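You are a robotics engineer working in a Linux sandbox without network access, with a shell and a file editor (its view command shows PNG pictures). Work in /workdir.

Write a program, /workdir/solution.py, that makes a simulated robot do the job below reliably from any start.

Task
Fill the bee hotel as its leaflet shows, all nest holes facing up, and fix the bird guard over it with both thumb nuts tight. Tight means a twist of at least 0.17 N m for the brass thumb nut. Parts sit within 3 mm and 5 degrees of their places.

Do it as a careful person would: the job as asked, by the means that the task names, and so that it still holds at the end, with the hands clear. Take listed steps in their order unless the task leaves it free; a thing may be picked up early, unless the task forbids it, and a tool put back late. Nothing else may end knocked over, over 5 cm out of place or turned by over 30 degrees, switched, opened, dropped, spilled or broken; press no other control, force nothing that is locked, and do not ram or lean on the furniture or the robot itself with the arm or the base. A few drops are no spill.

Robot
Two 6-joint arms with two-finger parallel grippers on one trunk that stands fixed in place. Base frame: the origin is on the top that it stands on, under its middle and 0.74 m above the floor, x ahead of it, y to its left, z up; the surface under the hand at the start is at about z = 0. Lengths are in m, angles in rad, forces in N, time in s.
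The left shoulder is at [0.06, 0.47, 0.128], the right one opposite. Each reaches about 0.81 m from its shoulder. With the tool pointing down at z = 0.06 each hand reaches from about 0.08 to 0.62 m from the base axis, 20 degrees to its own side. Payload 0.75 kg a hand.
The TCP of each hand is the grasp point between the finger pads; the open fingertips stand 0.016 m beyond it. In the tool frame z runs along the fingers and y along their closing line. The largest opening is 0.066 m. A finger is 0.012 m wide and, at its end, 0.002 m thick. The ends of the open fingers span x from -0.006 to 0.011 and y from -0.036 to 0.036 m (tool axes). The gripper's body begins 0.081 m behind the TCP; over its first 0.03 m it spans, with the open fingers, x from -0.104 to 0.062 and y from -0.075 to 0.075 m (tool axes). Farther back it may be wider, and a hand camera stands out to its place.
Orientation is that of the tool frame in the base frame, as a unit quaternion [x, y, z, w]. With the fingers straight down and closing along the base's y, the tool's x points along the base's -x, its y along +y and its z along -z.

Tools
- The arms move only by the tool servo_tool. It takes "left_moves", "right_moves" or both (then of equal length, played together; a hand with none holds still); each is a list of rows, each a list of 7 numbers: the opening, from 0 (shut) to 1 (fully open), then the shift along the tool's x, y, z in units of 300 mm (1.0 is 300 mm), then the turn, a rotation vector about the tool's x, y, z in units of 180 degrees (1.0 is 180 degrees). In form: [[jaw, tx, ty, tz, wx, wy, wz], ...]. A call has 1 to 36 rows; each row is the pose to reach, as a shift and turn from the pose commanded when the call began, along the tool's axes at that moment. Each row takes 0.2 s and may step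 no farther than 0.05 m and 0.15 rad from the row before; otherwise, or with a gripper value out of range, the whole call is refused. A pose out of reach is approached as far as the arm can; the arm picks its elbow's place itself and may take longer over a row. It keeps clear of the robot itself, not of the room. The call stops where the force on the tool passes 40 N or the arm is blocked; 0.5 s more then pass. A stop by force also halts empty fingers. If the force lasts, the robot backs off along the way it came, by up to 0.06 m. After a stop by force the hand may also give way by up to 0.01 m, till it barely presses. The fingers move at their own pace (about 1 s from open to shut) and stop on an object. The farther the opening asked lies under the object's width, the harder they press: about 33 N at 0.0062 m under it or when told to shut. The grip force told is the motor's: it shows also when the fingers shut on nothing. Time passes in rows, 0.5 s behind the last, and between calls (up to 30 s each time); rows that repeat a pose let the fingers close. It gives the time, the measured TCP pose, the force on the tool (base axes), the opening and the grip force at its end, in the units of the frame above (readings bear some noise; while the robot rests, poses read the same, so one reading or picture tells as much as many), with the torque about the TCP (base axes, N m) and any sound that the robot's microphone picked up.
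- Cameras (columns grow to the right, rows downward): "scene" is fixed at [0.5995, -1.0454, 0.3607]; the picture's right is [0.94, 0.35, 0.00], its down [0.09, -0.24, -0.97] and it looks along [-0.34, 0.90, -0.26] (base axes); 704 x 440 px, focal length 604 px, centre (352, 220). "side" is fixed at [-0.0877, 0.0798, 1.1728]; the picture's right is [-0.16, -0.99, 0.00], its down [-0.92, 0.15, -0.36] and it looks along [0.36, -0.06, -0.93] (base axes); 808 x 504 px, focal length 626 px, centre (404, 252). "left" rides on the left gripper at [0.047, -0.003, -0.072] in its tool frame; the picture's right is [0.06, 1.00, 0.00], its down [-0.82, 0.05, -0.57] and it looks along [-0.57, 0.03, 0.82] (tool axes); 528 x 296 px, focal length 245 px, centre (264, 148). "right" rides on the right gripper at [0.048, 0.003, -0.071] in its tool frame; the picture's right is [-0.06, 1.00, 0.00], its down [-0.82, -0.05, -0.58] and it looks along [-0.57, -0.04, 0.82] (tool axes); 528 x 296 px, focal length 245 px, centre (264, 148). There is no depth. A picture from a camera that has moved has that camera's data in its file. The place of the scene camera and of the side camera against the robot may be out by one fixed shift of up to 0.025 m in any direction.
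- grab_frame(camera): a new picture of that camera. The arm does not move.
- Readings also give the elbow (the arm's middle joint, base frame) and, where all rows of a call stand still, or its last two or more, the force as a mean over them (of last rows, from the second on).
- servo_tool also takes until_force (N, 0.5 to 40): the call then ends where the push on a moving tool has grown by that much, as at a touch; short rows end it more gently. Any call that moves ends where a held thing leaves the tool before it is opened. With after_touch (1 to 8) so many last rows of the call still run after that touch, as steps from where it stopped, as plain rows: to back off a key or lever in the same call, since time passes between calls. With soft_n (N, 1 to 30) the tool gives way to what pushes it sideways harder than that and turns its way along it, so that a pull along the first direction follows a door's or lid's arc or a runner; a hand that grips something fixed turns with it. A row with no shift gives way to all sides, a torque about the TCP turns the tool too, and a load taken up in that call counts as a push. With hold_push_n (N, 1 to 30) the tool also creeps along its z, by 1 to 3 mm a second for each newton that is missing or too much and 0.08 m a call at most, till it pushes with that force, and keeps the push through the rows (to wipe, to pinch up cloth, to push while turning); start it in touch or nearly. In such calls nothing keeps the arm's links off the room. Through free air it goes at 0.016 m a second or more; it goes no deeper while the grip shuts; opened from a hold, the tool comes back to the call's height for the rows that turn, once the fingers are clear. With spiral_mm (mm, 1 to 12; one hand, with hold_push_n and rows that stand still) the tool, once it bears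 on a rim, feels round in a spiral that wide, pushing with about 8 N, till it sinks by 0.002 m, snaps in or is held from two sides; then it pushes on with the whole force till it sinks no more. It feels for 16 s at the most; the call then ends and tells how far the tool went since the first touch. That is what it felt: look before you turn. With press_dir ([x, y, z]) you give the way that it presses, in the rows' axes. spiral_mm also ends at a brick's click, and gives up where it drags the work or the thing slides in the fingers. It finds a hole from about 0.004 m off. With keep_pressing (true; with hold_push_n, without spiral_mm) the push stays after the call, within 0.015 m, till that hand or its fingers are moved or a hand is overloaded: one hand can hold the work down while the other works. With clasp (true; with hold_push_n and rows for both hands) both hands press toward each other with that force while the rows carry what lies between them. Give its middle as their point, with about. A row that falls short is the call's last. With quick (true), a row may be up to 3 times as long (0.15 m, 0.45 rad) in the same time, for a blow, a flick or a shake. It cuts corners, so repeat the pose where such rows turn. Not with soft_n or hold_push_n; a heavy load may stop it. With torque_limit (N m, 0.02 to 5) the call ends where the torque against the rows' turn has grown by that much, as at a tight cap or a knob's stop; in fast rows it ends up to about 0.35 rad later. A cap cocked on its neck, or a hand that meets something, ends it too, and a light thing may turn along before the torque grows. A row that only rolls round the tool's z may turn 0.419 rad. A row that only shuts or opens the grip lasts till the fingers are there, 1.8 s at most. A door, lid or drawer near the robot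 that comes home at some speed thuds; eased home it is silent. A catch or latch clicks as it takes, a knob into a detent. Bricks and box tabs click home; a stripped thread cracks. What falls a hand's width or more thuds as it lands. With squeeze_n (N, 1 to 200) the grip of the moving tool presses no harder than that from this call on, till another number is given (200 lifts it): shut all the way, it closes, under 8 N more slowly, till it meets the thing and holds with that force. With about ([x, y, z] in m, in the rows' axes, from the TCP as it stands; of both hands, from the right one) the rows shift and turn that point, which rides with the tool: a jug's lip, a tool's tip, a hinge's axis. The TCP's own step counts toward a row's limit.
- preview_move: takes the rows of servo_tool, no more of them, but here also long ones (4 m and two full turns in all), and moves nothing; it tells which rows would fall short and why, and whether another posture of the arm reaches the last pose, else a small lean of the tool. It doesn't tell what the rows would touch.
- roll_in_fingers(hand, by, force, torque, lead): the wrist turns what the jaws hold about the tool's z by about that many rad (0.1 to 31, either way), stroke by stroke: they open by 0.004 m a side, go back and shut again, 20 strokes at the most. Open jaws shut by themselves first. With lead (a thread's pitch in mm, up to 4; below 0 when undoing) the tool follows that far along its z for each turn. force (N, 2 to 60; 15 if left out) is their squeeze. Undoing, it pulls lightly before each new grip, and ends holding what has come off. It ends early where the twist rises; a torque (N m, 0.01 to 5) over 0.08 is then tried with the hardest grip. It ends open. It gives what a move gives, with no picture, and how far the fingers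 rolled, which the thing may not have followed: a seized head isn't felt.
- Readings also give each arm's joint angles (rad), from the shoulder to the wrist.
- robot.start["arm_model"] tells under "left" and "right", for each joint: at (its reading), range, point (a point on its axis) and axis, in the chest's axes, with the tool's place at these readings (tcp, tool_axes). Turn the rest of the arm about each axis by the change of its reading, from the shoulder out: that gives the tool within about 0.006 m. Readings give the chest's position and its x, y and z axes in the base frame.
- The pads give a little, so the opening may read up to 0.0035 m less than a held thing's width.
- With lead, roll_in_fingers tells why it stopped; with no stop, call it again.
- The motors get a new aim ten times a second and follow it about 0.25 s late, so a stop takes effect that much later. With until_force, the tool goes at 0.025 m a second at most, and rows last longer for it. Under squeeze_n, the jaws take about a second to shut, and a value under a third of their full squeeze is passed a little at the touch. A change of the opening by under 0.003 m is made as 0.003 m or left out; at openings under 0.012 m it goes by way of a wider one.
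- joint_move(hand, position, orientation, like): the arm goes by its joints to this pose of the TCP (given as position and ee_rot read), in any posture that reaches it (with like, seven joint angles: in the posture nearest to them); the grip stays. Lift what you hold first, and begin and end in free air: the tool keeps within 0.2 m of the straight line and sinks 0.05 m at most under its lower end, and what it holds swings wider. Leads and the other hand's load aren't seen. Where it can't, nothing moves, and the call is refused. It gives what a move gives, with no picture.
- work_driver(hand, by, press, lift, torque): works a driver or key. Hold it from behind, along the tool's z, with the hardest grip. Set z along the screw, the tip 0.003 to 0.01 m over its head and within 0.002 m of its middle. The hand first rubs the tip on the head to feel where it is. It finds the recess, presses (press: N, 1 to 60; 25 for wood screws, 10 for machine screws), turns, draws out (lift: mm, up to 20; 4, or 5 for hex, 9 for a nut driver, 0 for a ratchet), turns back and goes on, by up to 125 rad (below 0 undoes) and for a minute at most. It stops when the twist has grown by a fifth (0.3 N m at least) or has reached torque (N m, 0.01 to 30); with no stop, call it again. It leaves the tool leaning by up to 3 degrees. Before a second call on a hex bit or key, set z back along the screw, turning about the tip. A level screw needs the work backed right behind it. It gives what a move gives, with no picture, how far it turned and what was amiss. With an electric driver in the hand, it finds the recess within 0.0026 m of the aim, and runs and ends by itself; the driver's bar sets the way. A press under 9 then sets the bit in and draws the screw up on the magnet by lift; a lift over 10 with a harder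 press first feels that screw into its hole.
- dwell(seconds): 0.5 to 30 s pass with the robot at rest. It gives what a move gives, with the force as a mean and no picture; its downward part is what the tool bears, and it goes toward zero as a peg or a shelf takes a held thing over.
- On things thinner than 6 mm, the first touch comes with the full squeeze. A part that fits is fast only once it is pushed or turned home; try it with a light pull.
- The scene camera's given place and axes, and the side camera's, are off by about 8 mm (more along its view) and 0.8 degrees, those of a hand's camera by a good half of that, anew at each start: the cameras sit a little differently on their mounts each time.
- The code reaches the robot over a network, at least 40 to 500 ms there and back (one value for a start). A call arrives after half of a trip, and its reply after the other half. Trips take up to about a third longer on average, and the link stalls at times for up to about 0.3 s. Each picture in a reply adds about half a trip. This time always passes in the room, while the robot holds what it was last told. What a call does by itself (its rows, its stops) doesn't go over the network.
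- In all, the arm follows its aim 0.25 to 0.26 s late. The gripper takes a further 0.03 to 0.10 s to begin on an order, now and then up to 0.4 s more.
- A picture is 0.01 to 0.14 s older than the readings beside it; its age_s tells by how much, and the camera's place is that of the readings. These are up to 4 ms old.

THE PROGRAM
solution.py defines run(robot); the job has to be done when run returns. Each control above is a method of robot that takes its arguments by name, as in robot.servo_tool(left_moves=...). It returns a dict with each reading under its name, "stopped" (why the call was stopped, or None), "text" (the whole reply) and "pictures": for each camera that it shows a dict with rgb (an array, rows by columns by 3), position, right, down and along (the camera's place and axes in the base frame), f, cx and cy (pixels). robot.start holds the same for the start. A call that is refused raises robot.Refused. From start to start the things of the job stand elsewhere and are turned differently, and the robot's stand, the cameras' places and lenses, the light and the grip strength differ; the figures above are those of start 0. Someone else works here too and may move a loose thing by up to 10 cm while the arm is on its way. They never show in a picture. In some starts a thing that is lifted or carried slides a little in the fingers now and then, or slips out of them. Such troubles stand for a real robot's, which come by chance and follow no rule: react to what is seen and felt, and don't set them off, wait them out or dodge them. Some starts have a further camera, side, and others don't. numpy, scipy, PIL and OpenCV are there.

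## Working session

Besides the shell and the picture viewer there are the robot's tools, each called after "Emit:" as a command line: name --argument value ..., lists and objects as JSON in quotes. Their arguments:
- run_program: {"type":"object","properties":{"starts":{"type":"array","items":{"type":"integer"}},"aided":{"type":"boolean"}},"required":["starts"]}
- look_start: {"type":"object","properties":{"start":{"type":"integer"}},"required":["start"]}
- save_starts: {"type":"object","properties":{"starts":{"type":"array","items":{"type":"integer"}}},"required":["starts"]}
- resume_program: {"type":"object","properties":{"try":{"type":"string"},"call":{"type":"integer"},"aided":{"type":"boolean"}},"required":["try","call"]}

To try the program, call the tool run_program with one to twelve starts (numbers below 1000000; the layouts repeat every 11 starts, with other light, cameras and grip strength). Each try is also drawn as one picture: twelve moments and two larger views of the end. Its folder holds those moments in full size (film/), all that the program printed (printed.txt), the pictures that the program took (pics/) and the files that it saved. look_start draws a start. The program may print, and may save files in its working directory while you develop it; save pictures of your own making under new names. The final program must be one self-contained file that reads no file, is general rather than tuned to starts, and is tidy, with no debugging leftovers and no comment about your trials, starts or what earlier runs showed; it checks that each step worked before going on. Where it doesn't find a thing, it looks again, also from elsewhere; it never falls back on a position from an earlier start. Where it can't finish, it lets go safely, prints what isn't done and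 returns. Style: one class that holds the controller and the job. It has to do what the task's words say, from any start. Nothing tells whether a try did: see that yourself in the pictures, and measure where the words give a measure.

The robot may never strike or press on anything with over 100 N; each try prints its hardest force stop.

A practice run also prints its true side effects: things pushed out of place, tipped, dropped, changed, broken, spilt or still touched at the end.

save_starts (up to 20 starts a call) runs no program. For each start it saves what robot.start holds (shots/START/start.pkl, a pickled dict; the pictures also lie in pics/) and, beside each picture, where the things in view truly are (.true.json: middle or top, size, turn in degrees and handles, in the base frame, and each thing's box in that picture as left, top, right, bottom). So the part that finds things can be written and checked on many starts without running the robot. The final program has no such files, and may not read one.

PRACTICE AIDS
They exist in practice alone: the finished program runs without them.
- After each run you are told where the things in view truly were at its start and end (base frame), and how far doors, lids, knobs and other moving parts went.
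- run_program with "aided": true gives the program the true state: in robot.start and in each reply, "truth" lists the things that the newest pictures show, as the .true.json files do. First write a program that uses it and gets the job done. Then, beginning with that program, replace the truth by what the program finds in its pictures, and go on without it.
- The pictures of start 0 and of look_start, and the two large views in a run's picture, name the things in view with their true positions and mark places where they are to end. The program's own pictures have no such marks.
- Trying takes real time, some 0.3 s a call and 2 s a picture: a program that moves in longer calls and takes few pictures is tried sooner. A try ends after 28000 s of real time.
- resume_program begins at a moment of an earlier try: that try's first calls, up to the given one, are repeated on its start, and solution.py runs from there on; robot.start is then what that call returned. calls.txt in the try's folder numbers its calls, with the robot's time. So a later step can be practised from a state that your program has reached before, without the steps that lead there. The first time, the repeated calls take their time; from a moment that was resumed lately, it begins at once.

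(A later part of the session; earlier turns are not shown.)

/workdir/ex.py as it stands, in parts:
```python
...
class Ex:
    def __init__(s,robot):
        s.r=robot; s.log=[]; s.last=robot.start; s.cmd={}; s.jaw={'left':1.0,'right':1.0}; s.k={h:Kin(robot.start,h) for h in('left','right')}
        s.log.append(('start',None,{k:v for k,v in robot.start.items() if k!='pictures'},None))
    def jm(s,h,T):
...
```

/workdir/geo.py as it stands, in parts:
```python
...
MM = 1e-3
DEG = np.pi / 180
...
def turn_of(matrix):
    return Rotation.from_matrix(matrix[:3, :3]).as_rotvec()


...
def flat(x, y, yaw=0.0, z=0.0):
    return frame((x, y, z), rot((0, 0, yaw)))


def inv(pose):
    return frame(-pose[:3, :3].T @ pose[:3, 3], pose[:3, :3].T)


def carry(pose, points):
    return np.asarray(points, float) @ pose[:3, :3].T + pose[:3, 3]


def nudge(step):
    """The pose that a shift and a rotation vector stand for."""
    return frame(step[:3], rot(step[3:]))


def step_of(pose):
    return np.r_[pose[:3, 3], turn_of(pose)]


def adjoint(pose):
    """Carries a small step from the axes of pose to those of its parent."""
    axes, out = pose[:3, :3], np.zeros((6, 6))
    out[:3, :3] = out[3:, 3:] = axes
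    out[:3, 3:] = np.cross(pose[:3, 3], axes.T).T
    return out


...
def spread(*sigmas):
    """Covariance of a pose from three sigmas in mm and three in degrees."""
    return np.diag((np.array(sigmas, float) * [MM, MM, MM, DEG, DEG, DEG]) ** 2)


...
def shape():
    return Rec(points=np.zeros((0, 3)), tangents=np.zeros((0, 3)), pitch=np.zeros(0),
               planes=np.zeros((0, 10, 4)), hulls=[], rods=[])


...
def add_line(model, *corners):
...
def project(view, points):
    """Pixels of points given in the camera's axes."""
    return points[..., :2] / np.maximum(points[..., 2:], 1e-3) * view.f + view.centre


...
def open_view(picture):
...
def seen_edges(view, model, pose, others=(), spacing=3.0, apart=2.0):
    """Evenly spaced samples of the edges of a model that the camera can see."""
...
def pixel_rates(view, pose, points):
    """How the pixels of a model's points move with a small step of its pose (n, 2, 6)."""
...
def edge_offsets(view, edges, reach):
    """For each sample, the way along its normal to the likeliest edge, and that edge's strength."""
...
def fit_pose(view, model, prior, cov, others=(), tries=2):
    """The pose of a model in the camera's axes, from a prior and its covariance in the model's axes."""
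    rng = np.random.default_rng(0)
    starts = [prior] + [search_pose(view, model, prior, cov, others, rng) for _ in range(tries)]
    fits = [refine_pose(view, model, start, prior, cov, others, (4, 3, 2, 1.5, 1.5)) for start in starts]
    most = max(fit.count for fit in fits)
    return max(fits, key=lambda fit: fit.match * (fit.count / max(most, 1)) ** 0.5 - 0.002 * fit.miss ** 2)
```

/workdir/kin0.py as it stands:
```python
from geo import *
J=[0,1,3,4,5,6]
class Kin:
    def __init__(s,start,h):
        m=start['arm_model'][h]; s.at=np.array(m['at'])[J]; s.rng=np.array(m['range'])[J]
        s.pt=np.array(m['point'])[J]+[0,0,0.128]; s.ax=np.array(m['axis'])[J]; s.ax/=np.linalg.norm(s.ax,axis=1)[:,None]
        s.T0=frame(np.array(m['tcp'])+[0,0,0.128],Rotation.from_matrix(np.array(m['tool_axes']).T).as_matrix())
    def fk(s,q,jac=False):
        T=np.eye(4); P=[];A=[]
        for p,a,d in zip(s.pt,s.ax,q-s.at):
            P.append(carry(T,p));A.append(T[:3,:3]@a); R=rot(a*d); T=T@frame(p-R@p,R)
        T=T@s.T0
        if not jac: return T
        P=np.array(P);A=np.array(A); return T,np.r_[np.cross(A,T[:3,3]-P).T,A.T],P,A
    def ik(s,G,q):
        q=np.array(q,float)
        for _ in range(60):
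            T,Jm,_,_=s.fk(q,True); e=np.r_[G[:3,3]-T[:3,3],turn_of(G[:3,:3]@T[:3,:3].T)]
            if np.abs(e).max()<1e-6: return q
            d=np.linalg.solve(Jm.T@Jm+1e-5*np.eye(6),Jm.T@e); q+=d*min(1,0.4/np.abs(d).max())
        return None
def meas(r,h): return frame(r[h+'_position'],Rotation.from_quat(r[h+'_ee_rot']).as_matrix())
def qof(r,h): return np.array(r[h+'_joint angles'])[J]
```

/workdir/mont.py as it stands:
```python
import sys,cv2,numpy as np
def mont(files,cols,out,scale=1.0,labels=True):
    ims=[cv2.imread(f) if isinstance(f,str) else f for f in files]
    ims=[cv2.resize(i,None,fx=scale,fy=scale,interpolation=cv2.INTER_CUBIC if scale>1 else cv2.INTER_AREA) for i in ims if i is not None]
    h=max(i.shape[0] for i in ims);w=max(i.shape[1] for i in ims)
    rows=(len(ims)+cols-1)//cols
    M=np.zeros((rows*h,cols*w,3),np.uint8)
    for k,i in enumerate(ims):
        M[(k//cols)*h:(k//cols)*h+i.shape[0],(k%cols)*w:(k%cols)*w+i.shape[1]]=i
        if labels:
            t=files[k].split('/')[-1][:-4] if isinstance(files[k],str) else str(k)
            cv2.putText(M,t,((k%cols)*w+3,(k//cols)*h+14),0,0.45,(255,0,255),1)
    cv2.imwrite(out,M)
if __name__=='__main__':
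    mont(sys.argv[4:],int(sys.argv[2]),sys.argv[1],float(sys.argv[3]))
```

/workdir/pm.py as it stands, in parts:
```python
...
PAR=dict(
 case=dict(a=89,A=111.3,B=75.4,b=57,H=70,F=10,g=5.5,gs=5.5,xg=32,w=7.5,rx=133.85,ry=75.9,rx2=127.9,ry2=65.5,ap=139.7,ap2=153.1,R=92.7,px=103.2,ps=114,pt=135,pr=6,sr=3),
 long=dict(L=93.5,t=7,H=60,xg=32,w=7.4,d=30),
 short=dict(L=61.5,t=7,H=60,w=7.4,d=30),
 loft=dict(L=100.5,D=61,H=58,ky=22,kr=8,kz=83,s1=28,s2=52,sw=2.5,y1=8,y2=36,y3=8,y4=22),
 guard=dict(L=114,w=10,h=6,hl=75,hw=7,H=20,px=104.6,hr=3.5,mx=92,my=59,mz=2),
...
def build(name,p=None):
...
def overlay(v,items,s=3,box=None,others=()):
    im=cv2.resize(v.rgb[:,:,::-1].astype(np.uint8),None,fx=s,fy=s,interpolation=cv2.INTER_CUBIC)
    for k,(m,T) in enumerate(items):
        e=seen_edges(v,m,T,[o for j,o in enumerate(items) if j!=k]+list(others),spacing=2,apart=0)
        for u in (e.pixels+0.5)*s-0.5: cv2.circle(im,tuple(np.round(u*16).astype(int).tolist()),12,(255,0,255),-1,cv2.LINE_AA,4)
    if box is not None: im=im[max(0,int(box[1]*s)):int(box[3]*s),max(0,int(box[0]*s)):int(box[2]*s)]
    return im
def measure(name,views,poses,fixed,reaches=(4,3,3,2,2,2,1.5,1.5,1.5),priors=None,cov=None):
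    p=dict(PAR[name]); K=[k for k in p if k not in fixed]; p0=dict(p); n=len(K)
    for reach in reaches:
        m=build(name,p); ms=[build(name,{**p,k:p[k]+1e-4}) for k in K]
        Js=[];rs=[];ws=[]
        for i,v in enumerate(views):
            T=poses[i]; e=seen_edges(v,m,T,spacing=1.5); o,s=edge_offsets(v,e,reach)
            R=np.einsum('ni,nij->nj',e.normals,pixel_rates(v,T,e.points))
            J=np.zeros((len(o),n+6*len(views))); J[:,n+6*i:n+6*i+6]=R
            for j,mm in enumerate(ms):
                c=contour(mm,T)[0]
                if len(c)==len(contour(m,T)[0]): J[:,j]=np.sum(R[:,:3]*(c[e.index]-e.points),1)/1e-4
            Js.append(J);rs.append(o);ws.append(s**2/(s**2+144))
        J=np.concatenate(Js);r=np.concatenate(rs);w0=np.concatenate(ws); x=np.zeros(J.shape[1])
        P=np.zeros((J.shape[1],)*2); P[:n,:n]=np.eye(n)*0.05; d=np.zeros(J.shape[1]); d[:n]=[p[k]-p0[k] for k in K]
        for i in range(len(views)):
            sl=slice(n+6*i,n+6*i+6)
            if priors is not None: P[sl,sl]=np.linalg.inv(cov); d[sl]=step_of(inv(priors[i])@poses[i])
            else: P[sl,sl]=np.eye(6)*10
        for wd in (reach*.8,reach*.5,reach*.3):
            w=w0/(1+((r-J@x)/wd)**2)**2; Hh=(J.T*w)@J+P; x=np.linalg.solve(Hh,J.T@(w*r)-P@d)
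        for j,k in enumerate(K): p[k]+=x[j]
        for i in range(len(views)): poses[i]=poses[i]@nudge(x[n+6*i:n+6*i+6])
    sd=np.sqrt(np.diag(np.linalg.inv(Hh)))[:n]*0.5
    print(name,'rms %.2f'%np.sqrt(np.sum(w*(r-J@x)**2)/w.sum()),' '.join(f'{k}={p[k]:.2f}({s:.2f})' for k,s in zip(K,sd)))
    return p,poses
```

Emit:
run_program --starts '[0,5,8]' --aided true

```text
start 0: the program ran to its end; ended at 476 s after 346 calls; force stops 0; side effects: none; picture: runs/004_start0/film.png
truly, at the start (base frame, m): bee hotel case middle [0.344, -0.012, 0.069], turned -88.0 degrees; long divider middle [0.172, 0.292, 0.03], turned -90.0 degrees; short divider middle [0.244, -0.251, 0.03], turned -69.0 degrees; short divider middle [0.259, -0.422, 0.03], turned -76.0 degrees; drilled oak block middle [0.459, -0.31, 0.04], turned -75.0 degrees; tube holder middle [0.387, -0.575, 0.038], turned 67.0 degrees; drilled birch log middle [0.518, 0.027, 0.04], turned 8.0 degrees; bamboo bundle middle [0.348, -0.486, 0.04], turned -88.0 degrees; drilled blue block middle [0.532, -0.137, 0.04], turned -26.0 degrees; reed bundle middle [0.337, -0.322, 0.04], turned -1.0 degrees; card nest tube middle [0.177, -0.111, 0.047], turned -103.0 degrees; card nest tube middle [0.168, -0.152, 0.047], turned -103.0 degrees; card nest tube middle [0.158, -0.192, 0.047], turned -103.0 degrees; card nest tube middle [0.148, -0.233, 0.047], turned -103.0 degrees; lacewing loft middle [0.317, 0.301, 0.042], turned -89.0 degrees; bird guard middle [0.46, 0.265, 0.01], turned -84.0 degrees
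truly, at the end (base frame, m): bee hotel case middle [0.344, -0.012, 0.069], turned -88.0 degrees; long divider middle [0.172, 0.292, 0.03], turned -90.0 degrees; short divider middle [0.244, -0.251, 0.03], turned -69.0 degrees; short divider middle [0.259, -0.422, 0.03], turned -76.0 degrees; drilled oak block middle [0.459, -0.31, 0.04], turned -75.0 degrees; tube holder middle [0.387, -0.575, 0.038], turned 67.0 degrees; drilled birch log middle [0.518, 0.027, 0.04], turned 8.0 degrees; bamboo bundle middle [0.348, -0.486, 0.04], turned -88.0 degrees; drilled blue block middle [0.532, -0.137, 0.04], turned -26.0 degrees; reed bundle middle [0.337, -0.322, 0.04], turned -1.0 degrees; card nest tube middle [0.177, -0.111, 0.047], turned -103.0 degrees; card nest tube middle [0.168, -0.152, 0.047], turned -103.0 degrees; card nest tube middle [0.158, -0.192, 0.047], turned -103.0 degrees; card nest tube middle [0.148, -0.233, 0.047], turned -103.0 degrees; lacewing loft middle [0.317, 0.301, 0.042], turned -89.0 degrees; bird guard middle [0.46, 0.265, 0.01], turned -84.0 degrees

start 5: the program ran to its end; ended at 384 s after 346 calls; force stops 0; side effects: none; picture: runs/004_start5/film.png
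truly, at the start (base frame, m): bee hotel case middle [0.266, 0.047, 0.069], turned 6.0 degrees; long divider middle [0.25, 0.341, 0.03], turned -85.0 degrees; short divider middle [0.407, -0.165, 0.03], turned -122.0 degrees; short divider middle [0.341, -0.319, 0.03], turned -72.0 degrees; drilled oak block middle [0.233, -0.368, 0.04], turned -5.0 degrees; tube holder middle [0.495, -0.132, 0.038], turned 28.0 degrees; drilled birch log middle [0.674, -0.132, 0.04], turned -141.0 degrees; bamboo bundle middle [0.456, 0.103, 0.04], turned 85.0 degrees; drilled blue block middle [0.39, -0.456, 0.04], turned 180.0 degrees; reed bundle middle [0.525, -0.317, 0.04], turned -10.0 degrees; card nest tube middle [0.271, -0.166, 0.047], turned -92.0 degrees; card nest tube middle [0.27, -0.208, 0.047], turned -92.0 degrees; card nest tube middle [0.269, -0.25, 0.047], turned -92.0 degrees; card nest tube middle [0.268, -0.292, 0.047], turned -92.0 degrees; lacewing loft middle [0.325, 0.296, 0.042], turned -95.0 degrees; bird guard middle [0.445, 0.309, 0.01], turned -91.0 degrees
truly, at the end (base frame, m): bee hotel case middle [0.266, 0.047, 0.069], turned 6.0 degrees; long divider middle [0.25, 0.341, 0.03], turned -85.0 degrees; short divider middle [0.407, -0.165, 0.03], turned -122.0 degrees; short divider middle [0.341, -0.319, 0.03], turned -72.0 degrees; drilled oak block middle [0.233, -0.368, 0.04], turned -5.0 degrees; tube holder middle [0.495, -0.132, 0.038], turned 28.0 degrees; drilled birch log middle [0.674, -0.132, 0.04], turned -141.0 degrees; bamboo bundle middle [0.456, 0.103, 0.04], turned 85.0 degrees; drilled blue block middle [0.39, -0.456, 0.04], turned 180.0 degrees; reed bundle middle [0.525, -0.317, 0.04], turned -10.0 degrees; card nest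 tube middle [0.271, -0.166, 0.047], turned -92.0 degrees; card nest tube middle [0.27, -0.208, 0.047], turned -92.0 degrees; card nest tube middle [0.269, -0.25, 0.047], turned -92.0 degrees; card nest tube middle [0.268, -0.292, 0.047], turned -92.0 degrees; lacewing loft middle [0.325, 0.296, 0.042], turned -95.0 degrees; bird guard middle [0.445, 0.309, 0.01], turned -91.0 degrees

start 8: the program ran to its end; ended at 326 s after 346 calls; force stops 0; side effects: none; picture: runs/004_start8/film.png
truly, at the start (base frame, m): bee hotel case middle [0.36, 0.009, 0.069], turned -90.0 degrees; long divider middle [0.187, 0.16, 0.03], turned -94.0 degrees; short divider middle [0.306, -0.215, 0.03], turned -92.0 degrees; short divider middle [0.341, -0.397, 0.03], turned -114.0 degrees; drilled oak block middle [0.626, -0.176, 0.04], turned -152.0 degrees; tube holder middle [0.679, -0.307, 0.038], turned 43.0 degrees; drilled birch log middle [0.095, -0.135, 0.04], turned 0.0 degrees; bamboo bundle middle [0.462, -0.328, 0.04], turned 74.0 degrees; drilled blue block middle [0.53, -0.14, 0.04], turned 167.0 degrees; reed bundle middle [0.539, -0.351, 0.04], turned 89.0 degrees; card nest tube middle [0.249, -0.195, 0.047], turned -85.0 degrees; card nest tube middle [0.252, -0.237, 0.047], turned -85.0 degrees; card nest tube middle [0.256, -0.279, 0.047], turned -85.0 degrees; card nest tube middle [0.26, -0.321, 0.047], turned -85.0 degrees; lacewing loft middle [0.097, 0.165, 0.042], turned 93.0 degrees; bird guard middle [0.402, 0.317, 0.01], turned 116.0 degrees
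truly, at the end (base frame, m): bee hotel case middle [0.36, 0.009, 0.069], turned -90.0 degrees; long divider middle [0.187, 0.16, 0.03], turned -94.0 degrees; short divider middle [0.306, -0.215, 0.03], turned -92.0 degrees; short divider middle [0.341, -0.397, 0.03], turned -114.0 degrees; drilled oak block middle [0.626, -0.176, 0.04], turned -152.0 degrees; tube holder middle [0.679, -0.307, 0.038], turned 43.0 degrees; drilled birch log middle [0.095, -0.135, 0.04], turned 0.0 degrees; bamboo bundle middle [0.462, -0.328, 0.04], turned 74.0 degrees; drilled blue block middle [0.53, -0.14, 0.04], turned 167.0 degrees; reed bundle middle [0.539, -0.351, 0.04], turned 89.0 degrees; card nest tube middle [0.249, -0.195, 0.047], turned -85.0 degrees; card nest tube middle [0.252, -0.237, 0.047], turned -85.0 degrees; card nest tube middle [0.256, -0.279, 0.047], turned -85.0 degrees; card nest tube middle [0.26, -0.321, 0.047], turned -85.0 degrees; lacewing loft middle [0.097, 0.165, 0.042], turned 93.0 degrees; bird guard middle [0.402, 0.317, 0.01], turned 116.0 degrees
```

```bash
cd /workdir; ls -la --time-style=full-iso runs/004_start*/log.pkl runs/004_start*/solution.py | cut -c25-
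cat > t3.py <<'E'
import pickle,sys
from kin0 import *
np.set_printoptions(linewidth=200,suppress=True,precision=2)
for st in (0,5,8):
  L=pickle.load(open(f'runs/004_start{st}/log.pkl','rb'))
  for h in('left','right'):
    k=Kin(L[0][2],h); rows=[];er=[]
    for tag,hh,r,T in L[1:]:
        if hh!=h or tag not in('mv','hys','dwell'): continue
        q=qof(r,h); M=meas(r,h); er.append(step_of(inv(M)@k.fk(q)))
        qm=k.ik(M,q); qc=k.ik(T,q); rows.append((tag,q,qm,qc,r[h+'_wrist_force']))
    er=np.array(er); print(st,h,'fk err',er.mean(0)*1000,er.std(0)*1000)
    if st==0 and h=='left':
        pq=None
        for tag,q,qm,qc,f in rows[:54]:
            if pq is not None and (tag=='mv' or True): print(tag[0],'dq',((qm-pq)*1000).round(0).astype(int),'cmd-meas',((qc-qm)*1000).round(1))
            pq=qm
E
python3 t3.py
```

```text
 63823196 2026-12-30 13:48:35.098308942 +0000 runs/004_start0/log.pkl
     1816 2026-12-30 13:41:55.560759581 +0000 runs/004_start0/solution.py
 63824538 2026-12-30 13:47:41.510307285 +0000 runs/004_start5/log.pkl
     1816 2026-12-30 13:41:56.182896192 +0000 runs/004_start5/solution.py
 63824074 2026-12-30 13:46:54.226305823 +0000 runs/004_start8/log.pkl
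     1816 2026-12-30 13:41:56.967626237 +0000 runs/004_start8/solution.py
0 left fk err [-0.03 -0.13  0.04 -0.15  0.1   0.32] [0.21 0.27 0.32 0.95 1.25 1.04]
m dq [-103 -166  262   18 -155 -839] cmd-meas [ -3.8 -40.1   2.6   3.1  -5.2 -10.1]
m dq [ -126   396  -629   -20   297 -1931] cmd-meas [ -0.9  -3.7 -18.7  -1.1   2.3  -5.3]
m dq [  15 -169  396  115 -508 -487] cmd-meas [  2.  -53.2  13.    6.5 -15.6 -10.5]
m dq [ -89 -303  393 -116  201 1207] cmd-meas [  0.9 -42.9   8.4   0.1   5.4  13.6]
h dq [-4 -2  2  2  5  6] cmd-meas [ -0.7 -34.3  -3.8  -1.5   3.2   2.1]
h dq [-5  1 -3  0  2 -3] cmd-meas [ -0.6 -28.3 -11.1  -1.4   4.6  -0.6]
h dq [ -5   0 -11   0   5  -5] cmd-meas [ -0.8 -21.5 -10.2  -1.6   3.2  -0.8]
h dq [ 0 -2  0 -1 -3  0] cmd-meas [  4.6 -26.8  -0.5  -0.5   2.6   4.5]
h dq [ 6 -1  8  0  1  5] cmd-meas [  4.1 -32.6   1.4  -0.9  -1.8   5.2]
h dq [ 5 -4 14  0 -2  5] cmd-meas [  4.4 -35.3  -3.1  -1.3  -2.8   5.5]
h dq [ 7 -3  3  0  0  7] cmd-meas [  2.4 -38.8   3.9  -1.6  -6.3   3.5]
h dq [ 3 -8 12  0 -4  3] cmd-meas [  4.9 -37.6   1.9  -1.7  -5.5   6. ]
h dq [ 7 -8 12 -2 -5  7] cmd-meas [  3.2 -35.8  -0.7   0.5  -3.4   4.2]
h dq [-1 -2  2  1 -2  0] cmd-meas [ -1.1 -26.7 -12.3  -0.8   1.6  -1.2]
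h dq [-5  2 -5  0  4 -5] cmd-meas [ -1.2 -21.9 -16.4  -0.6   1.   -1.3]
h dq [-4 -2 -3  0 -2 -4] cmd-meas [ -3.1 -13.3 -23.3  -0.7   5.5  -3.1]
h dq [-5  0 -1  0  0 -5] cmd-meas [ -2.7 -22.2 -10.6  -0.6   1.7  -2.7]
h dq [-7 -1  9  1 -4 -7] cmd-meas [ -0.4 -29.   -7.6  -1.5   1.7  -0.4]
h dq [-4 -2  6 -1  0 -4] cmd-meas [ -1.2 -35.7  -1.6  -0.5  -2.   -1.2]
h dq [ 0 -2  1  0  1  0] cmd-meas [  3.7 -25.5 -14.4  -0.4   0.7   3.7]
h dq [ 7 -2 -5  0 -1  6] cmd-meas [  1.4 -15.5 -21.2  -0.4   5.6   2.5]
h dq [  4   0 -13   1   1   4] cmd-meas [  1.6  -7.1 -19.7  -1.1   8.4   2.8]
h dq [  5   2 -11  -2   3   3] cmd-meas [  0.9  -0.8 -20.7   0.5   8.9   3.6]
h dq [  2  11 -20   0   9   2] cmd-meas [  2.9  -3.1 -13.    0.5   3.5   5.6]
h dq [ 2  7 -8  1  2  2] cmd-meas [  4.7  -1.9 -17.8  -0.1   5.1   7.5]
h dq [ 1 -1  1 -1 -2  1] cmd-meas [-0.6 -9.5 -6.1  0.4  2.9  2.1]
h dq [-2  0  7  0  1  1] cmd-meas [ -2.7 -18.3  -1.    0.1  -1.6  -2.7]
h dq [-5 -1 14  1 -3 -5] cmd-meas [ -2.  -26.   -2.7  -0.7  -2.3  -2.1]
h dq [ 0  1  2 -1  2  0] cmd-meas [ -1.6 -26.7 -14.6   0.1   5.8  -1.7]
h dq [  0   0 -12   0  12   0] cmd-meas [ -1.2 -26.6 -12.7   0.1   3.8  -1.3]
h dq [ 0  0 -8  1  9  0] cmd-meas [ -1.7 -26.7 -15.2  -0.4   4.6  -1.8]
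h dq [ 0 -2  2 -1 -4  0] cmd-meas [ -2.1 -25.1  -6.5   0.7  -1.9  -2.2]
h dq [-1  1  4  1 -9 -1] cmd-meas [ -1.5 -26.2  -0.4  -0.1  -2.5  -1.6]
h dq [ 0 -1  9  1 -6  0] cmd-meas [ -1.4 -25.3   0.5  -0.7  -6.2  -1.5]
h dq [  0  -1  13   0 -12   0] cmd-meas [ -1.  -24.3  -3.   -0.7  -3.8  -1.1]
h dq [  1  -1  11  -1 -14   1] cmd-meas [ -2.3 -22.7  -4.6   0.4   0.1  -2.4]
h dq [-1  1  6  2 -7 -1] cmd-meas [ -1.4 -22.8  -1.   -1.5  -2.8  -1.4]
h dq [ 1 -1  2 -2  0  1] cmd-meas [ -2.2 -22.3 -12.1   0.4   7.2  -2.3]
h dq [ 0  1 -6  0 11  1] cmd-meas [ -2.7 -23.6 -15.7   0.6   5.8  -2.8]
h dq [ 0  0 -8  0  9  0] cmd-meas [ -2.5 -23.4 -17.3   0.6   7.2  -2.6]
h dq [  2   1 -16 -10  18   1] cmd-meas [ -1.  -17.4 -11.    2.7   1.4  -0.1]
h dq [ 0 -1 -4 -1  8  0] cmd-meas [  2.6  -9.5 -16.4  -3.4   5.8   3.5]
h dq [  2   2 -15  -5  17   2] cmd-meas [  3.6  -4.4 -10.6  -5.7   0.8   4.5]
h dq [ 1  1 -1  1 -3  0] cmd-meas [ -0.9 -12.3   0.1   0.3  -8.9   1.8]
h dq [ -4   0   5   6 -11  -3] cmd-meas [  0.  -19.    4.7   1.4 -10.2   1.1]
h dq [ -3   1  11   8 -15  -3] cmd-meas [ -0.9 -27.    3.3   1.3  -7.9   0.2]
h dq [  0  -2  16   1 -16   0] cmd-meas [ -4.4 -31.2  -3.2   7.5  -4.   -3.4]
h dq [ -5  -1   5  11 -10  -4] cmd-meas [ -2.7 -37.4   1.4   4.3  -6.5  -2.7]
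h dq [ -3  -7  11   7 -14  -3] cmd-meas [ -3.5 -36.7   0.4   4.6  -5.   -3.4]
h dq [-1 -2  2 -1  4  1] cmd-meas [  0.9 -28.1 -11.   -2.3   2.7  -0.4]
h dq [ 2  1 -4 -7  8  2] cmd-meas [  2.8 -22.9 -17.   -3.4   6.6   1.4]
h dq [  5  -1 -10 -10  14   3] cmd-meas [  1.4 -15.2 -16.5  -1.4   5.    2.5]
h dq [  0   0 -11   4  10   1] cmd-meas [ -3.   -9.8 -12.8   4.    4.7  -3. ]
0 right fk err [ 0.04 -0.06 -0.08  0.12  0.02  0.24] [0.25 0.23 0.3  1.   1.06 1.2 ]
5 left fk err [-0.04  0.08  0.03 -0.11 -0.05 -0.1 ] [0.28 0.22 0.35 1.19 1.14 1.1 ]
5 right fk err [ 0.03 -0.   -0.04 -0.16  0.03 -0.03] [0.31 0.23 0.35 1.26 1.06 1.04]
8 left fk err [ 0.   -0.07  0.02 -0.09 -0.26 -0.07] [0.3  0.23 0.34 1.11 1.12 1.03]
8 right fk err [-0.   -0.07 -0.01 -0.04 -0.05  0.01] [0.29 0.23 0.37 1.08 1.14 0.99]
```

```bash
cd /workdir; cat > t4.py <<'E'
import pickle
from kin0 import *
from mont import mont
np.set_printoptions(linewidth=200,suppress=True,precision=2)
ims=[]
for st,h in ((0,'left'),(5,'right')):
  L=pickle.load(open(f'runs/004_start{st}/log.pkl','rb'))
  F=[l for l in L if l[0]=='fingers' and l[1]==h]
  print([(l[3][h+'_finger_gap'],l[3][h+'_grasp_force']) for l in F])
  ims+=[F[i][2]['rgb'][:,:,::-1].copy() for i in (0,2,4)]
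for st in(0,5,8):
  L=pickle.load(open(f'runs/004_start{st}/log.pkl','rb'))
  for h in('left','right'):
    X=np.array([step_of(inv(meas(l[3],h))@open_view(l[2]).told) for l in L if l[0] in('pic','hyspic') and l[1]==h])
    print(st,h,X.mean(0)*1000,X.std(0)*1000)
    i=[i for i,l in enumerate(L) if l[0]=='dwell' and l[1]==h][0]
    print('  dwell',(np.array(L[i][2][h+'_position'])-L[i-1][3][h+'_position'])*1000)
mont(ims,3,'v/a.png')
E
python3 t4.py
```

```text
[(0.0, 26.3), (0.0131, 0.0), (0.0301, 0.1), (0.049, 0.0), (0.0659, 0.2)]
[(0.0, 25.2), (0.0129, 0.1), (0.03, 0.0), (0.0491, 0.0), (0.0659, 0.0)]
0 left [  47.55   -2.58  -70.85 -490.43 -462.49 1459.26] [0.42 0.5  0.23 1.91 1.93 2.13]
  dwell [ 0.3 -0.1  0.4]
0 right [  47.52    2.9   -71.62 -468.56 -497.45 1574.43] [0.39 0.42 0.3  2.54 1.8  1.93]
  dwell [-0.3  0.2  0.4]
5 left [  47.28   -2.76  -70.84 -489.67 -460.98 1458.62] [0.35 0.48 0.3  1.86 1.22 1.66]
  dwell [0.  0.1 0.5]
5 right [  47.57    2.86  -71.56 -469.59 -498.15 1573.32] [0.34 0.48 1.09 2.15 3.85 2.2 ]
  dwell [ 0.2 -0.1 -0.4]
8 left [  47.68   -3.12  -70.79 -491.   -461.73 1458.61] [0.41 0.47 0.26 1.78 1.39 1.39]
  dwell [ 0.1 -0.1 -0.4]
8 right [  47.52    2.85  -71.63 -468.53 -497.33 1573.28] [0.32 0.35 0.45 1.58 2.03 1.46]
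  dwell [ 0.2 -0.3 -0.9]
```

View /workdir/v/a.png

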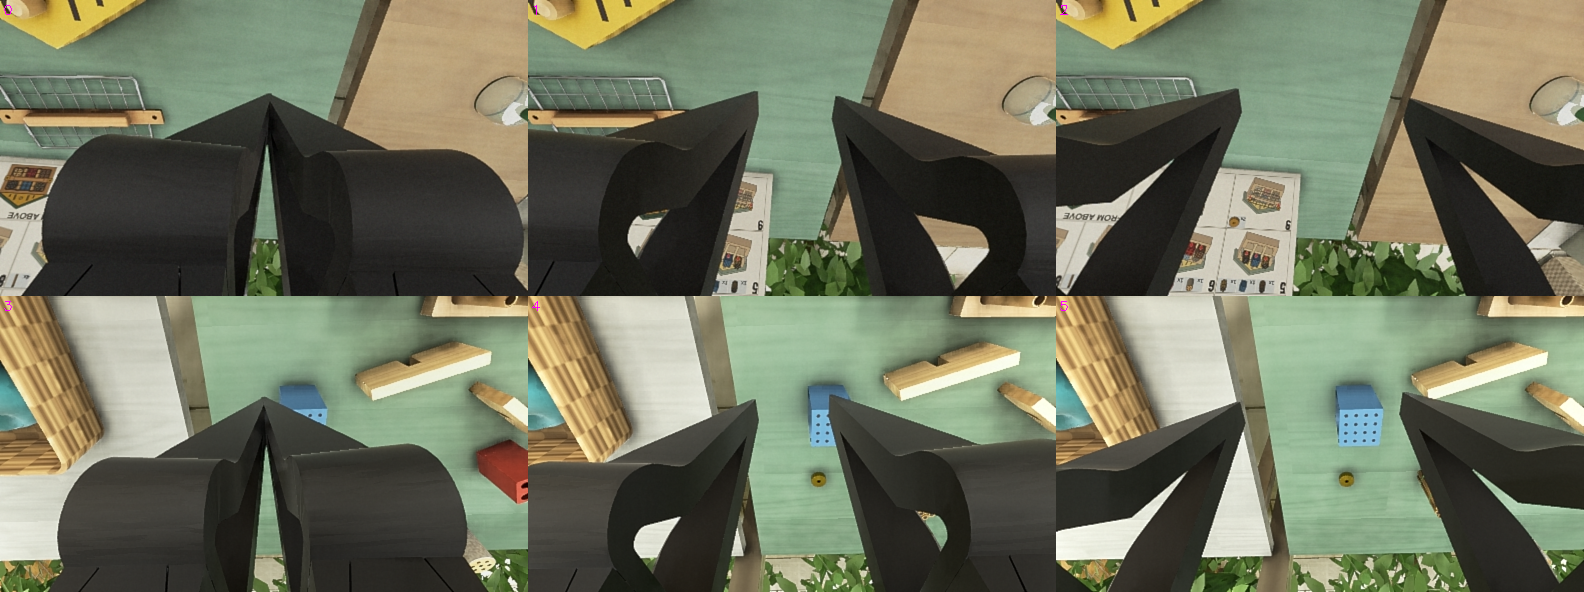

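```bash
cd /workdir; python3 - <<'E'
import pickle,cv2,numpy as np
from mont import mont
L=pickle.load(open('runs/004_start5/log.pkl','rb'))
F=[l for l in L if l[0]=='fingers' and l[1]=='right']
def cr(i,x0,y0,x1,y1,s): return cv2.resize((255*(F[i][2]['rgb'][y0:y1,x0:x1,::-1]/255)**0.55).astype(np.uint8),None,fx=s,fy=s,interpolation=cv2.INTER_CUBIC)
mont([cr(4,100,80,260,200,5),cr(1,190,80,350,200,5)],2,'v/a.png')
E
```

```text
(no output)
```

View /workdir/v/a.png

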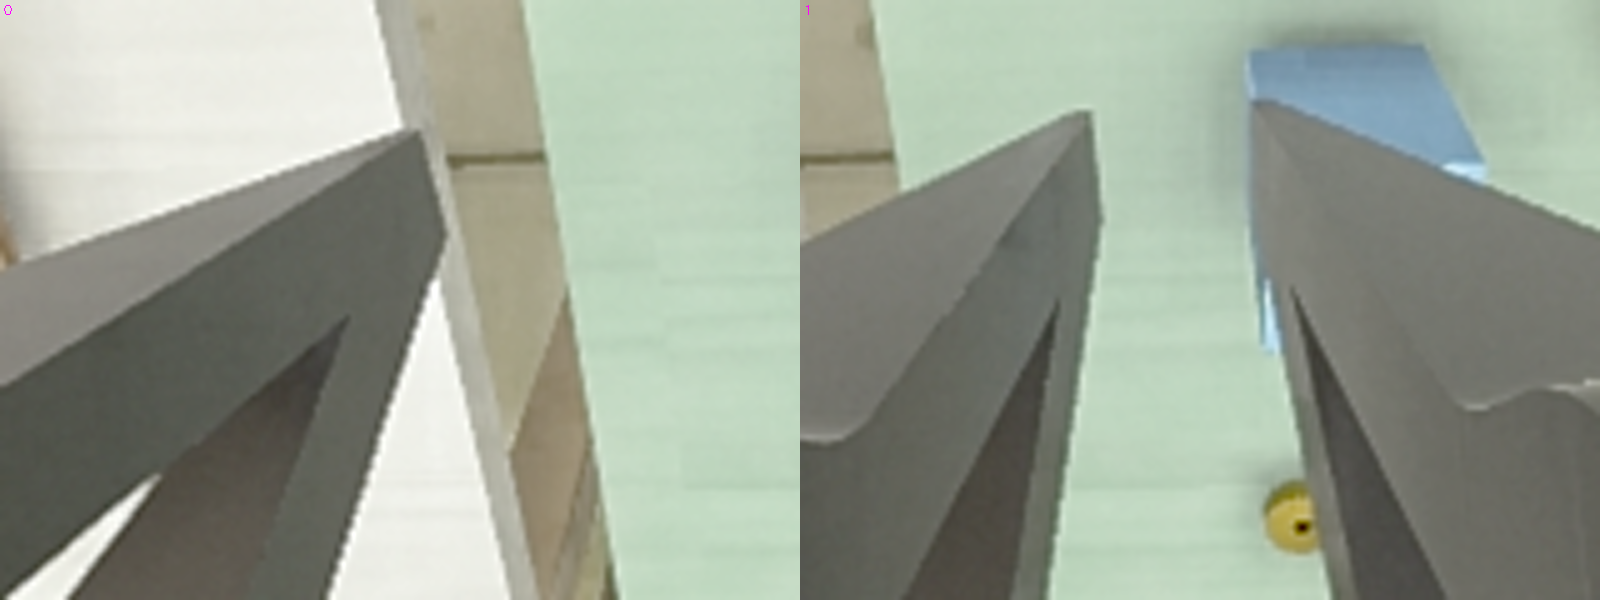

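```bash
cd /workdir; cat > t5.py <<'E'
import pickle
from kin0 import *
from pm import overlay
from mont import mont
np.set_printoptions(linewidth=200,suppress=True,precision=2)
p=dict(x1=8,x2=-2,t=1.2,z=16,dx1=9,dy1=12,dx3=-8,dy3=0.7,z3=16)
def fm(p,gap):
    p=Rec(**p); m=shape(); g=gap*500
    for s in(-1,1):
        add_line(m,(p.x1+p.dx1,s*(g+p.t+p.dy1),p.z-28),(p.x1,s*(g+p.t),p.z))
        add_line(m,(p.x1,s*g,p.z),(p.x2,s*g,p.z3),(p.x2+p.dx3,s*(g+p.dy3),p.z-40))
    m.planes=np.tile([0,0,1.,-1],(1,10,1))*np.r_[1,-1,[1]*8][None,:,None]; m.planes[...,3]=-1
    return m
sets=[]
for st in (0,5,8):
  L=pickle.load(open(f'runs/004_start{st}/log.pkl','rb'))
  for h in('left','right'):
    F=[l for l in L if l[0]=='fingers' and l[1]==h][1:]
    sets.append(dict(v=[(open_view(l[2]),l[3][h+'_finger_gap']) for l in F],T0=inv(open_view(F[0][2]).told)@meas(F[0][3],h)))
for st in range(20):
  if st in(0,5,8): continue
  d=pickle.load(open(f'shots/{st}/start.pkl','rb'))
  for h in('left','right'):
    v=open_view(d['pictures'][h]); sets.append(dict(v=[(v,d[h+'_finger_gap'])],T0=inv(v.told)@meas(d,h)))
for S in sets:
    Ad=adjoint(inv(S['T0'])); S['cov']=Ad@spread(2.5,2.5,2.5,.35,.35,.35)@Ad.T
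for outer in range(3):
  use=sets[:6] if outer==0 else sets
  for S in use:
    v,g=S['v'][-1]; f=fit_pose(v,fm(p,g),S['T0'],S['cov']*(4 if outer==0 else 1),tries=3); S['T']=f.pose; S['m']=f.match
  K=[k for k in p if k!='z']; n=len(K)
  for reach in ((8,6,6,4,4,3,3,2,2) if outer==0 else (3,2,1.5,1.5)):
    Js=[];rs=[];ws=[]
    for i,S in enumerate(use):
      for v,g in S['v']:
        m=fm(p,g); T=S['T']; e=seen_edges(v,m,T,spacing=2); o,s=edge_offsets(v,e,reach)
        R=np.einsum('ni,nij->nj',e.normals,pixel_rates(v,T,e.points)); Jm=np.zeros((len(o),n+6*len(use))); Jm[:,n+6*i:n+6*i+6]=R
        for j,k in enumerate(K):
            c=fm({**p,k:p[k]+1e-5},g).points
            if len(c)==len(m.points): Jm[:,j]=np.sum(R[:,:3]*(c[e.index]-e.points),1)/1e-5
        Js.append(Jm);rs.append(o);ws.append(s**2/(s**2+400))
    Jm=np.concatenate(Js);r=np.concatenate(rs);w0=np.concatenate(ws)*3;x=np.zeros(Jm.shape[1]);P=np.eye(len(x))*0.02;d=np.zeros(len(x))
    for i,S in enumerate(use):
        sl=slice(n+6*i,n+6*i+6);P[sl,sl]=np.linalg.inv(S['cov']);d[sl]=step_of(inv(S['T0'])@S['T'])
    for wd in (reach*.8,reach*.5,reach*.3):
        w=w0/(1+((r-Jm@x)/wd)**2)**2;x=np.linalg.solve((Jm.T*w)@Jm+P,Jm.T@(w*r)-P@d)
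    for j,k in enumerate(K):p[k]+=x[j]
    for i,S in enumerate(use):S['T']=S['T']@nudge(x[n+6*i:n+6*i+6])
  print({k:round(float(v),2) for k,v in p.items()},np.sqrt(np.sum(w*(r-Jm@x)**2)/w.sum()),np.round([S['m'] for S in use],2))
X=np.array([np.r_[(inv(S['T'])[:3,3]-inv(S['T0'])[:3,3])*1000,turn_of(inv(S['T'])@S['T0'])/DEG] for S in sets])
print(X[:6]);print(X.mean(0),X.std(0),np.abs(X).max(0))
pickle.dump([inv(S['T']) for S in sets[:6]],open('he.pkl','wb'))
mont([overlay(v,[(fm(p,g),sets[3]['T'])],3,(100,80,400,220)) for v,g in sets[3]['v'][::3]],2,'v/a.png')
E
python3 t5.py
```

```text
{'x1': 7.54, 'x2': -2.53, 't': 1.48, 'z': 16.0, 'dx1': 5.52, 'dy1': 12.46, 'dx3': -14.03, 'dy3': 3.86, 'z3': 15.97} 0.15929339167946988 [0.72 0.73 0.74 0.71 0.67 0.61]
{'x1': 7.68, 'x2': -2.22, 't': 1.85, 'z': 16.0, 'dx1': 5.68, 'dy1': 12.01, 'dx3': -14.18, 'dy3': 3.86, 'z3': 16.09} 0.12246405794803959 [0.99 0.98 0.96 0.98 0.98 0.95 1.   1.   0.93 0.97 0.99 1.   0.96 1.   0.97 0.99 1.   0.99 0.98 0.97 0.96 0.99 0.99 0.58 0.99 1.   0.98 0.97 0.97 0.97 0.99 1.   0.92 0.93 0.98 0.99 1.   0.97 0.99
 0.99]
{'x1': 7.66, 'x2': -2.23, 't': 1.86, 'z': 16.0, 'dx1': 5.68, 'dy1': 12.01, 'dx3': -14.18, 'dy3': 3.86, 'z3': 16.09} 0.12218599557171061 [0.99 0.99 0.97 0.98 0.99 0.96 1.   1.   0.93 0.97 0.97 1.   0.98 1.   0.97 0.98 0.99 0.99 0.98 0.97 0.97 0.99 0.99 0.63 0.99 1.   0.97 0.97 0.98 0.95 0.98 0.99 0.92 0.95 0.97 0.99 1.   0.98 0.99
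 1.  ]
[[ -2.51  -1.88  -2.62  -0.25   0.23  -0.01]
 [  1.26  -3.97  -3.38   0.4   -0.26   0.11]
 [  3.21  -0.33 -10.23   0.63  -0.32  -0.12]
 [  1.05   0.38  -4.96   0.34   0.34   0.31]
 [ -5.24  -0.83   1.19  -0.12  -0.11   0.39]
 [  3.37  -2.44   4.39   0.29   0.16   0.17]]
[-0.   -0.75 -1.32  0.04 -0.02  0.04] [4.01 2.7  4.07 0.31 0.21 0.26] [11.69 10.68 10.23  0.63  0.46  0.58]
```

View /workdir/v/a.png

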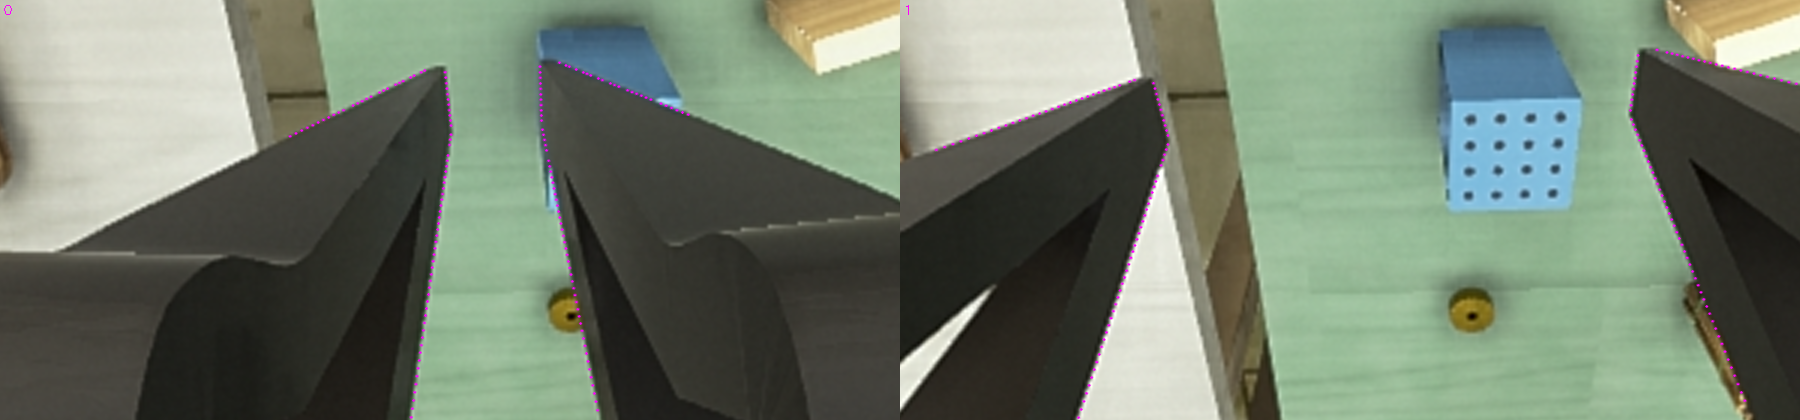

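```bash
cd /workdir
cat >> pm.py <<'E'
def maskf(v,T,gap):
    # T: tool in camera
    free=np.ones(v.free.shape,np.uint8)
    for s in(-1,1):
        g=gap*500
        for hull in ([(x,s*(g+y),16) for x in(-2.2,7.7) for y in(0,1.9)]+[(x,s*(g+y),-42) for x in(-23,19.5) for y in(5,27)],
                     [(x,s*(g+y),z) for x,z in((25.5,-42),(22,-38),(-10,-38),(-10,-60),(20,-60)) for y in(2,45)]):
            px=project(v,carry(T,np.array(hull)*MM)); cv2.fillConvexPoly(free,cv2.convexHull(px.round().astype(np.int32)),0)
    v.free=cv2.erode(free,np.ones((5,5),np.uint8)).astype(np.float32)
PAR['case'].update(H=72,F=12.2,R=94.7,ps=116,pt=137,px=103.1)
E
cat > t6.py <<'E'
import pickle
from kin0 import *
from pm import *
he=pickle.load(open('he.pkl','rb')); m=build('case'); D={}
for i,(st,c) in enumerate(((0,(.344,-.012,-88)),(5,(.266,.047,6)),(8,(.36,.009,-90)))):
  L=pickle.load(open(f'runs/004_start{st}/log.pkl','rb')); W=flat(c[0],c[1],c[2]*DEG)@flat(0,-.038)
  for j,h in enumerate(('left','right')):
    X=he[2*i+j]; k=Kin(L[0][2],h); rows=[]
    F=[l for l in L if l[0]=='fingers' and l[1]==h][-1]; X0=inv(meas(F[3],h))@open_view(F[2]).told
    for n,l in enumerate(L):
        if l[0] in('pic','hyspic') and l[1]==h:
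            v=open_view(l[2]); maskf(v,inv(X),0.066); M=v.told@inv(X0); T0=inv(M@X)@W; Ad=adjoint(inv(T0))
            f=fit_pose(v,m,T0,Ad@spread(8,8,8,2.5,2.5,2.5)@Ad.T)
            rows.append(dict(tag=l[0],M=M,q=k.ik(M,qof(l[3],h)),qr=qof(l[3],h),qc=k.ik(L[n-1][3],qof(l[3],h)),T=f.pose,info=f.info,match=f.match,n=f.count))
    D[st,h]=dict(rows=rows,X=X,X0=X0,W=W,k=k); print(st,h,np.round(sorted(r['match'] for r in rows)[:8],2))
pickle.dump(D,open('armdata.pkl','wb'))
E
python3 t6.py
cat > t7.py <<'E'
import pickle
from kin0 import *
from scipy.optimize import least_squares
np.set_printoptions(linewidth=200,suppress=True,precision=2)
D=pickle.load(open('armdata.pkl','rb'))
def grav(k,q):
    T,Jm,P,A=k.fk(q,True); g=np.array([0,0,-9.81]); t=np.zeros(6)
    for first,pt,mass in ((1,(P[1]+P[2])/2,0.8),(2,P[3],0.8),(4,P[4]+(T[:3,3]-P[4])*0.35,0.9)):
        for j in range(first+1): t[j]+=A[j]@np.cross(pt-P[j],g*mass)
    return t
if __name__=='__main__':
 for key,d in D.items():
  k=d['k']; R=[r for r in d['rows'] if r['tag']=='pic' and r['match']>0.65 and r['q'] is not None]
  G=[grav(k,r['q']) for r in R]
  for mode in (0,1):
    def err(x):
        W=d['W']@flat(*x[:3]); X=d['X']@nudge(x[3:9]); out=[]
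        for r,g in zip(R,G):
            q=r['q']+x[9:15]+(x[15:21]*g if mode else 0); T=k.fk(q); out.append(step_of(inv(T)@W@inv(r['T'])@inv(X)))
        return np.array(out)
    s=least_squares(lambda x:np.r_[(err(x)/[1e-3,1e-3,1e-3,4e-3,4e-3,4e-3]).ravel(),x[:3]/[5e-4,5e-4,5e-3],x[3:9]/[5e-4,5e-4,5e-4,5e-3,5e-3,5e-3],x[9:]/0.05],np.zeros(21),loss='soft_l1')
    e=err(s.x); print(key,mode,'res',e.std(0)*[1e3,1e3,1e3,57.3,57.3,57.3],'off',s.x[9:15]/DEG,'flex',s.x[15:]/DEG if mode else '', 'he',s.x[3:9]*1000)
E
python3 t7.py
```

```text
0 left [0.88 0.89 0.9  0.9  0.9  0.9  0.91 0.91]
0 right [0.89 0.9  0.9  0.9  0.9  0.91 0.91 0.91]
5 left [0.91 0.91 0.92 0.93 0.93 0.93 0.94 0.94]
5 right [0.9  0.91 0.92 0.92 0.92 0.92 0.92 0.92]
8 left [0.91 0.92 0.92 0.92 0.92 0.92 0.92 0.93]
8 right [0.81 0.82 0.83 0.84 0.84 0.84 0.84 0.84]
(0, 'left') 0 res [0.29 0.34 0.51 0.06 0.07 0.05] off [ 1.69  0.09 -0.56 -0.94 -3.28  3.51] flex  he [ 0.42 -0.8  -0.15  0.3  -0.74 -3.44]
(0, 'left') 1 res [0.35 0.39 0.42 0.06 0.06 0.05] off [ 1.66 -0.36  0.17 -0.94 -3.33  3.56] flex [ 0.    0.04 -0.12  0.37 -0.04  0.  ] he [ 0.4  -0.92 -0.01  0.4  -0.88 -3.51]
(0, 'right') 0 res [0.26 0.26 0.32 0.06 0.07 0.04] off [-1.11 -0.38  0.32  2.68 -0.03 -0.99] flex  he [-0.14 -0.65 -0.75 -0.32  1.62  1.49]
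(0, 'right') 1 res [0.26 0.25 0.31 0.06 0.07 0.04] off [-1.11 -0.47  0.06  2.68 -0.01 -0.97] flex [ 0.    0.01  0.06  0.2  -0.06  0.  ] he [-0.14 -0.7  -0.67 -0.34  1.72  1.55]
(5, 'left') 0 res [0.14 0.3  0.21 0.06 0.06 0.04] off [ 0.2   0.06 -0.13 -1.37  0.64  0.45] flex  he [-0.17 -1.03 -0.01 -1.5  -0.75  0.41]
(5, 'left') 1 res [0.14 0.3  0.21 0.06 0.06 0.05] off [ 0.2   0.08  0.02 -1.37  0.64  0.44] flex [-0.   -0.   -0.03 -0.04 -0.03  0.  ] he [-0.17 -1.01 -0.03 -1.48 -0.78  0.39]
(5, 'right') 0 res [0.54 0.36 0.88 0.09 0.11 0.06] off [-0.44  0.63 -0.42 -0.26  1.97 -2.02] flex  he [-0.09 -0.28 -1.08 -1.75  0.11  0.24]
(5, 'right') 1 res [0.51 0.36 0.8  0.1  0.09 0.06] off [-0.41  0.68 -2.79 -0.28  2.02 -2.04] flex [-0.    0.01  0.53 -0.56 -0.46  0.  ] he [-0.11 -0.18 -1.19 -1.75  0.17  0.4 ]
(8, 'left') 0 res [0.29 0.36 0.32 0.07 0.07 0.06] off [-2.04  0.2  -0.58  3.62  2.52  0.01] flex  he [ 0.46 -1.19 -0.91 -3.84 -1.69 -3.82]
(8, 'left') 1 res [0.28 0.37 0.28 0.07 0.07 0.06] off [-2.04  0.15 -1.88  3.63  2.57  0.01] flex [-0.    0.01  0.3   0.08 -0.16  0.  ] he [ 0.47 -1.26 -0.78 -3.79 -1.64 -3.82]
(8, 'right') 0 res [0.32 0.38 0.52 0.11 0.08 0.07] off [ 0.32  0.06 -0.21 -1.1  -0.36 -0.27] flex  he [-0.24  0.01 -1.12 -0.57  2.14  2.98]
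(8, 'right') 1 res [0.3  0.37 0.44 0.1  0.08 0.08] off [ 0.32 -0.1  -1.68 -1.09 -0.28 -0.25] flex [-0.    0.02  0.33  0.45  0.25  0.  ] he [-0.2  -0.21 -0.69 -0.55  2.31  2.79]
```

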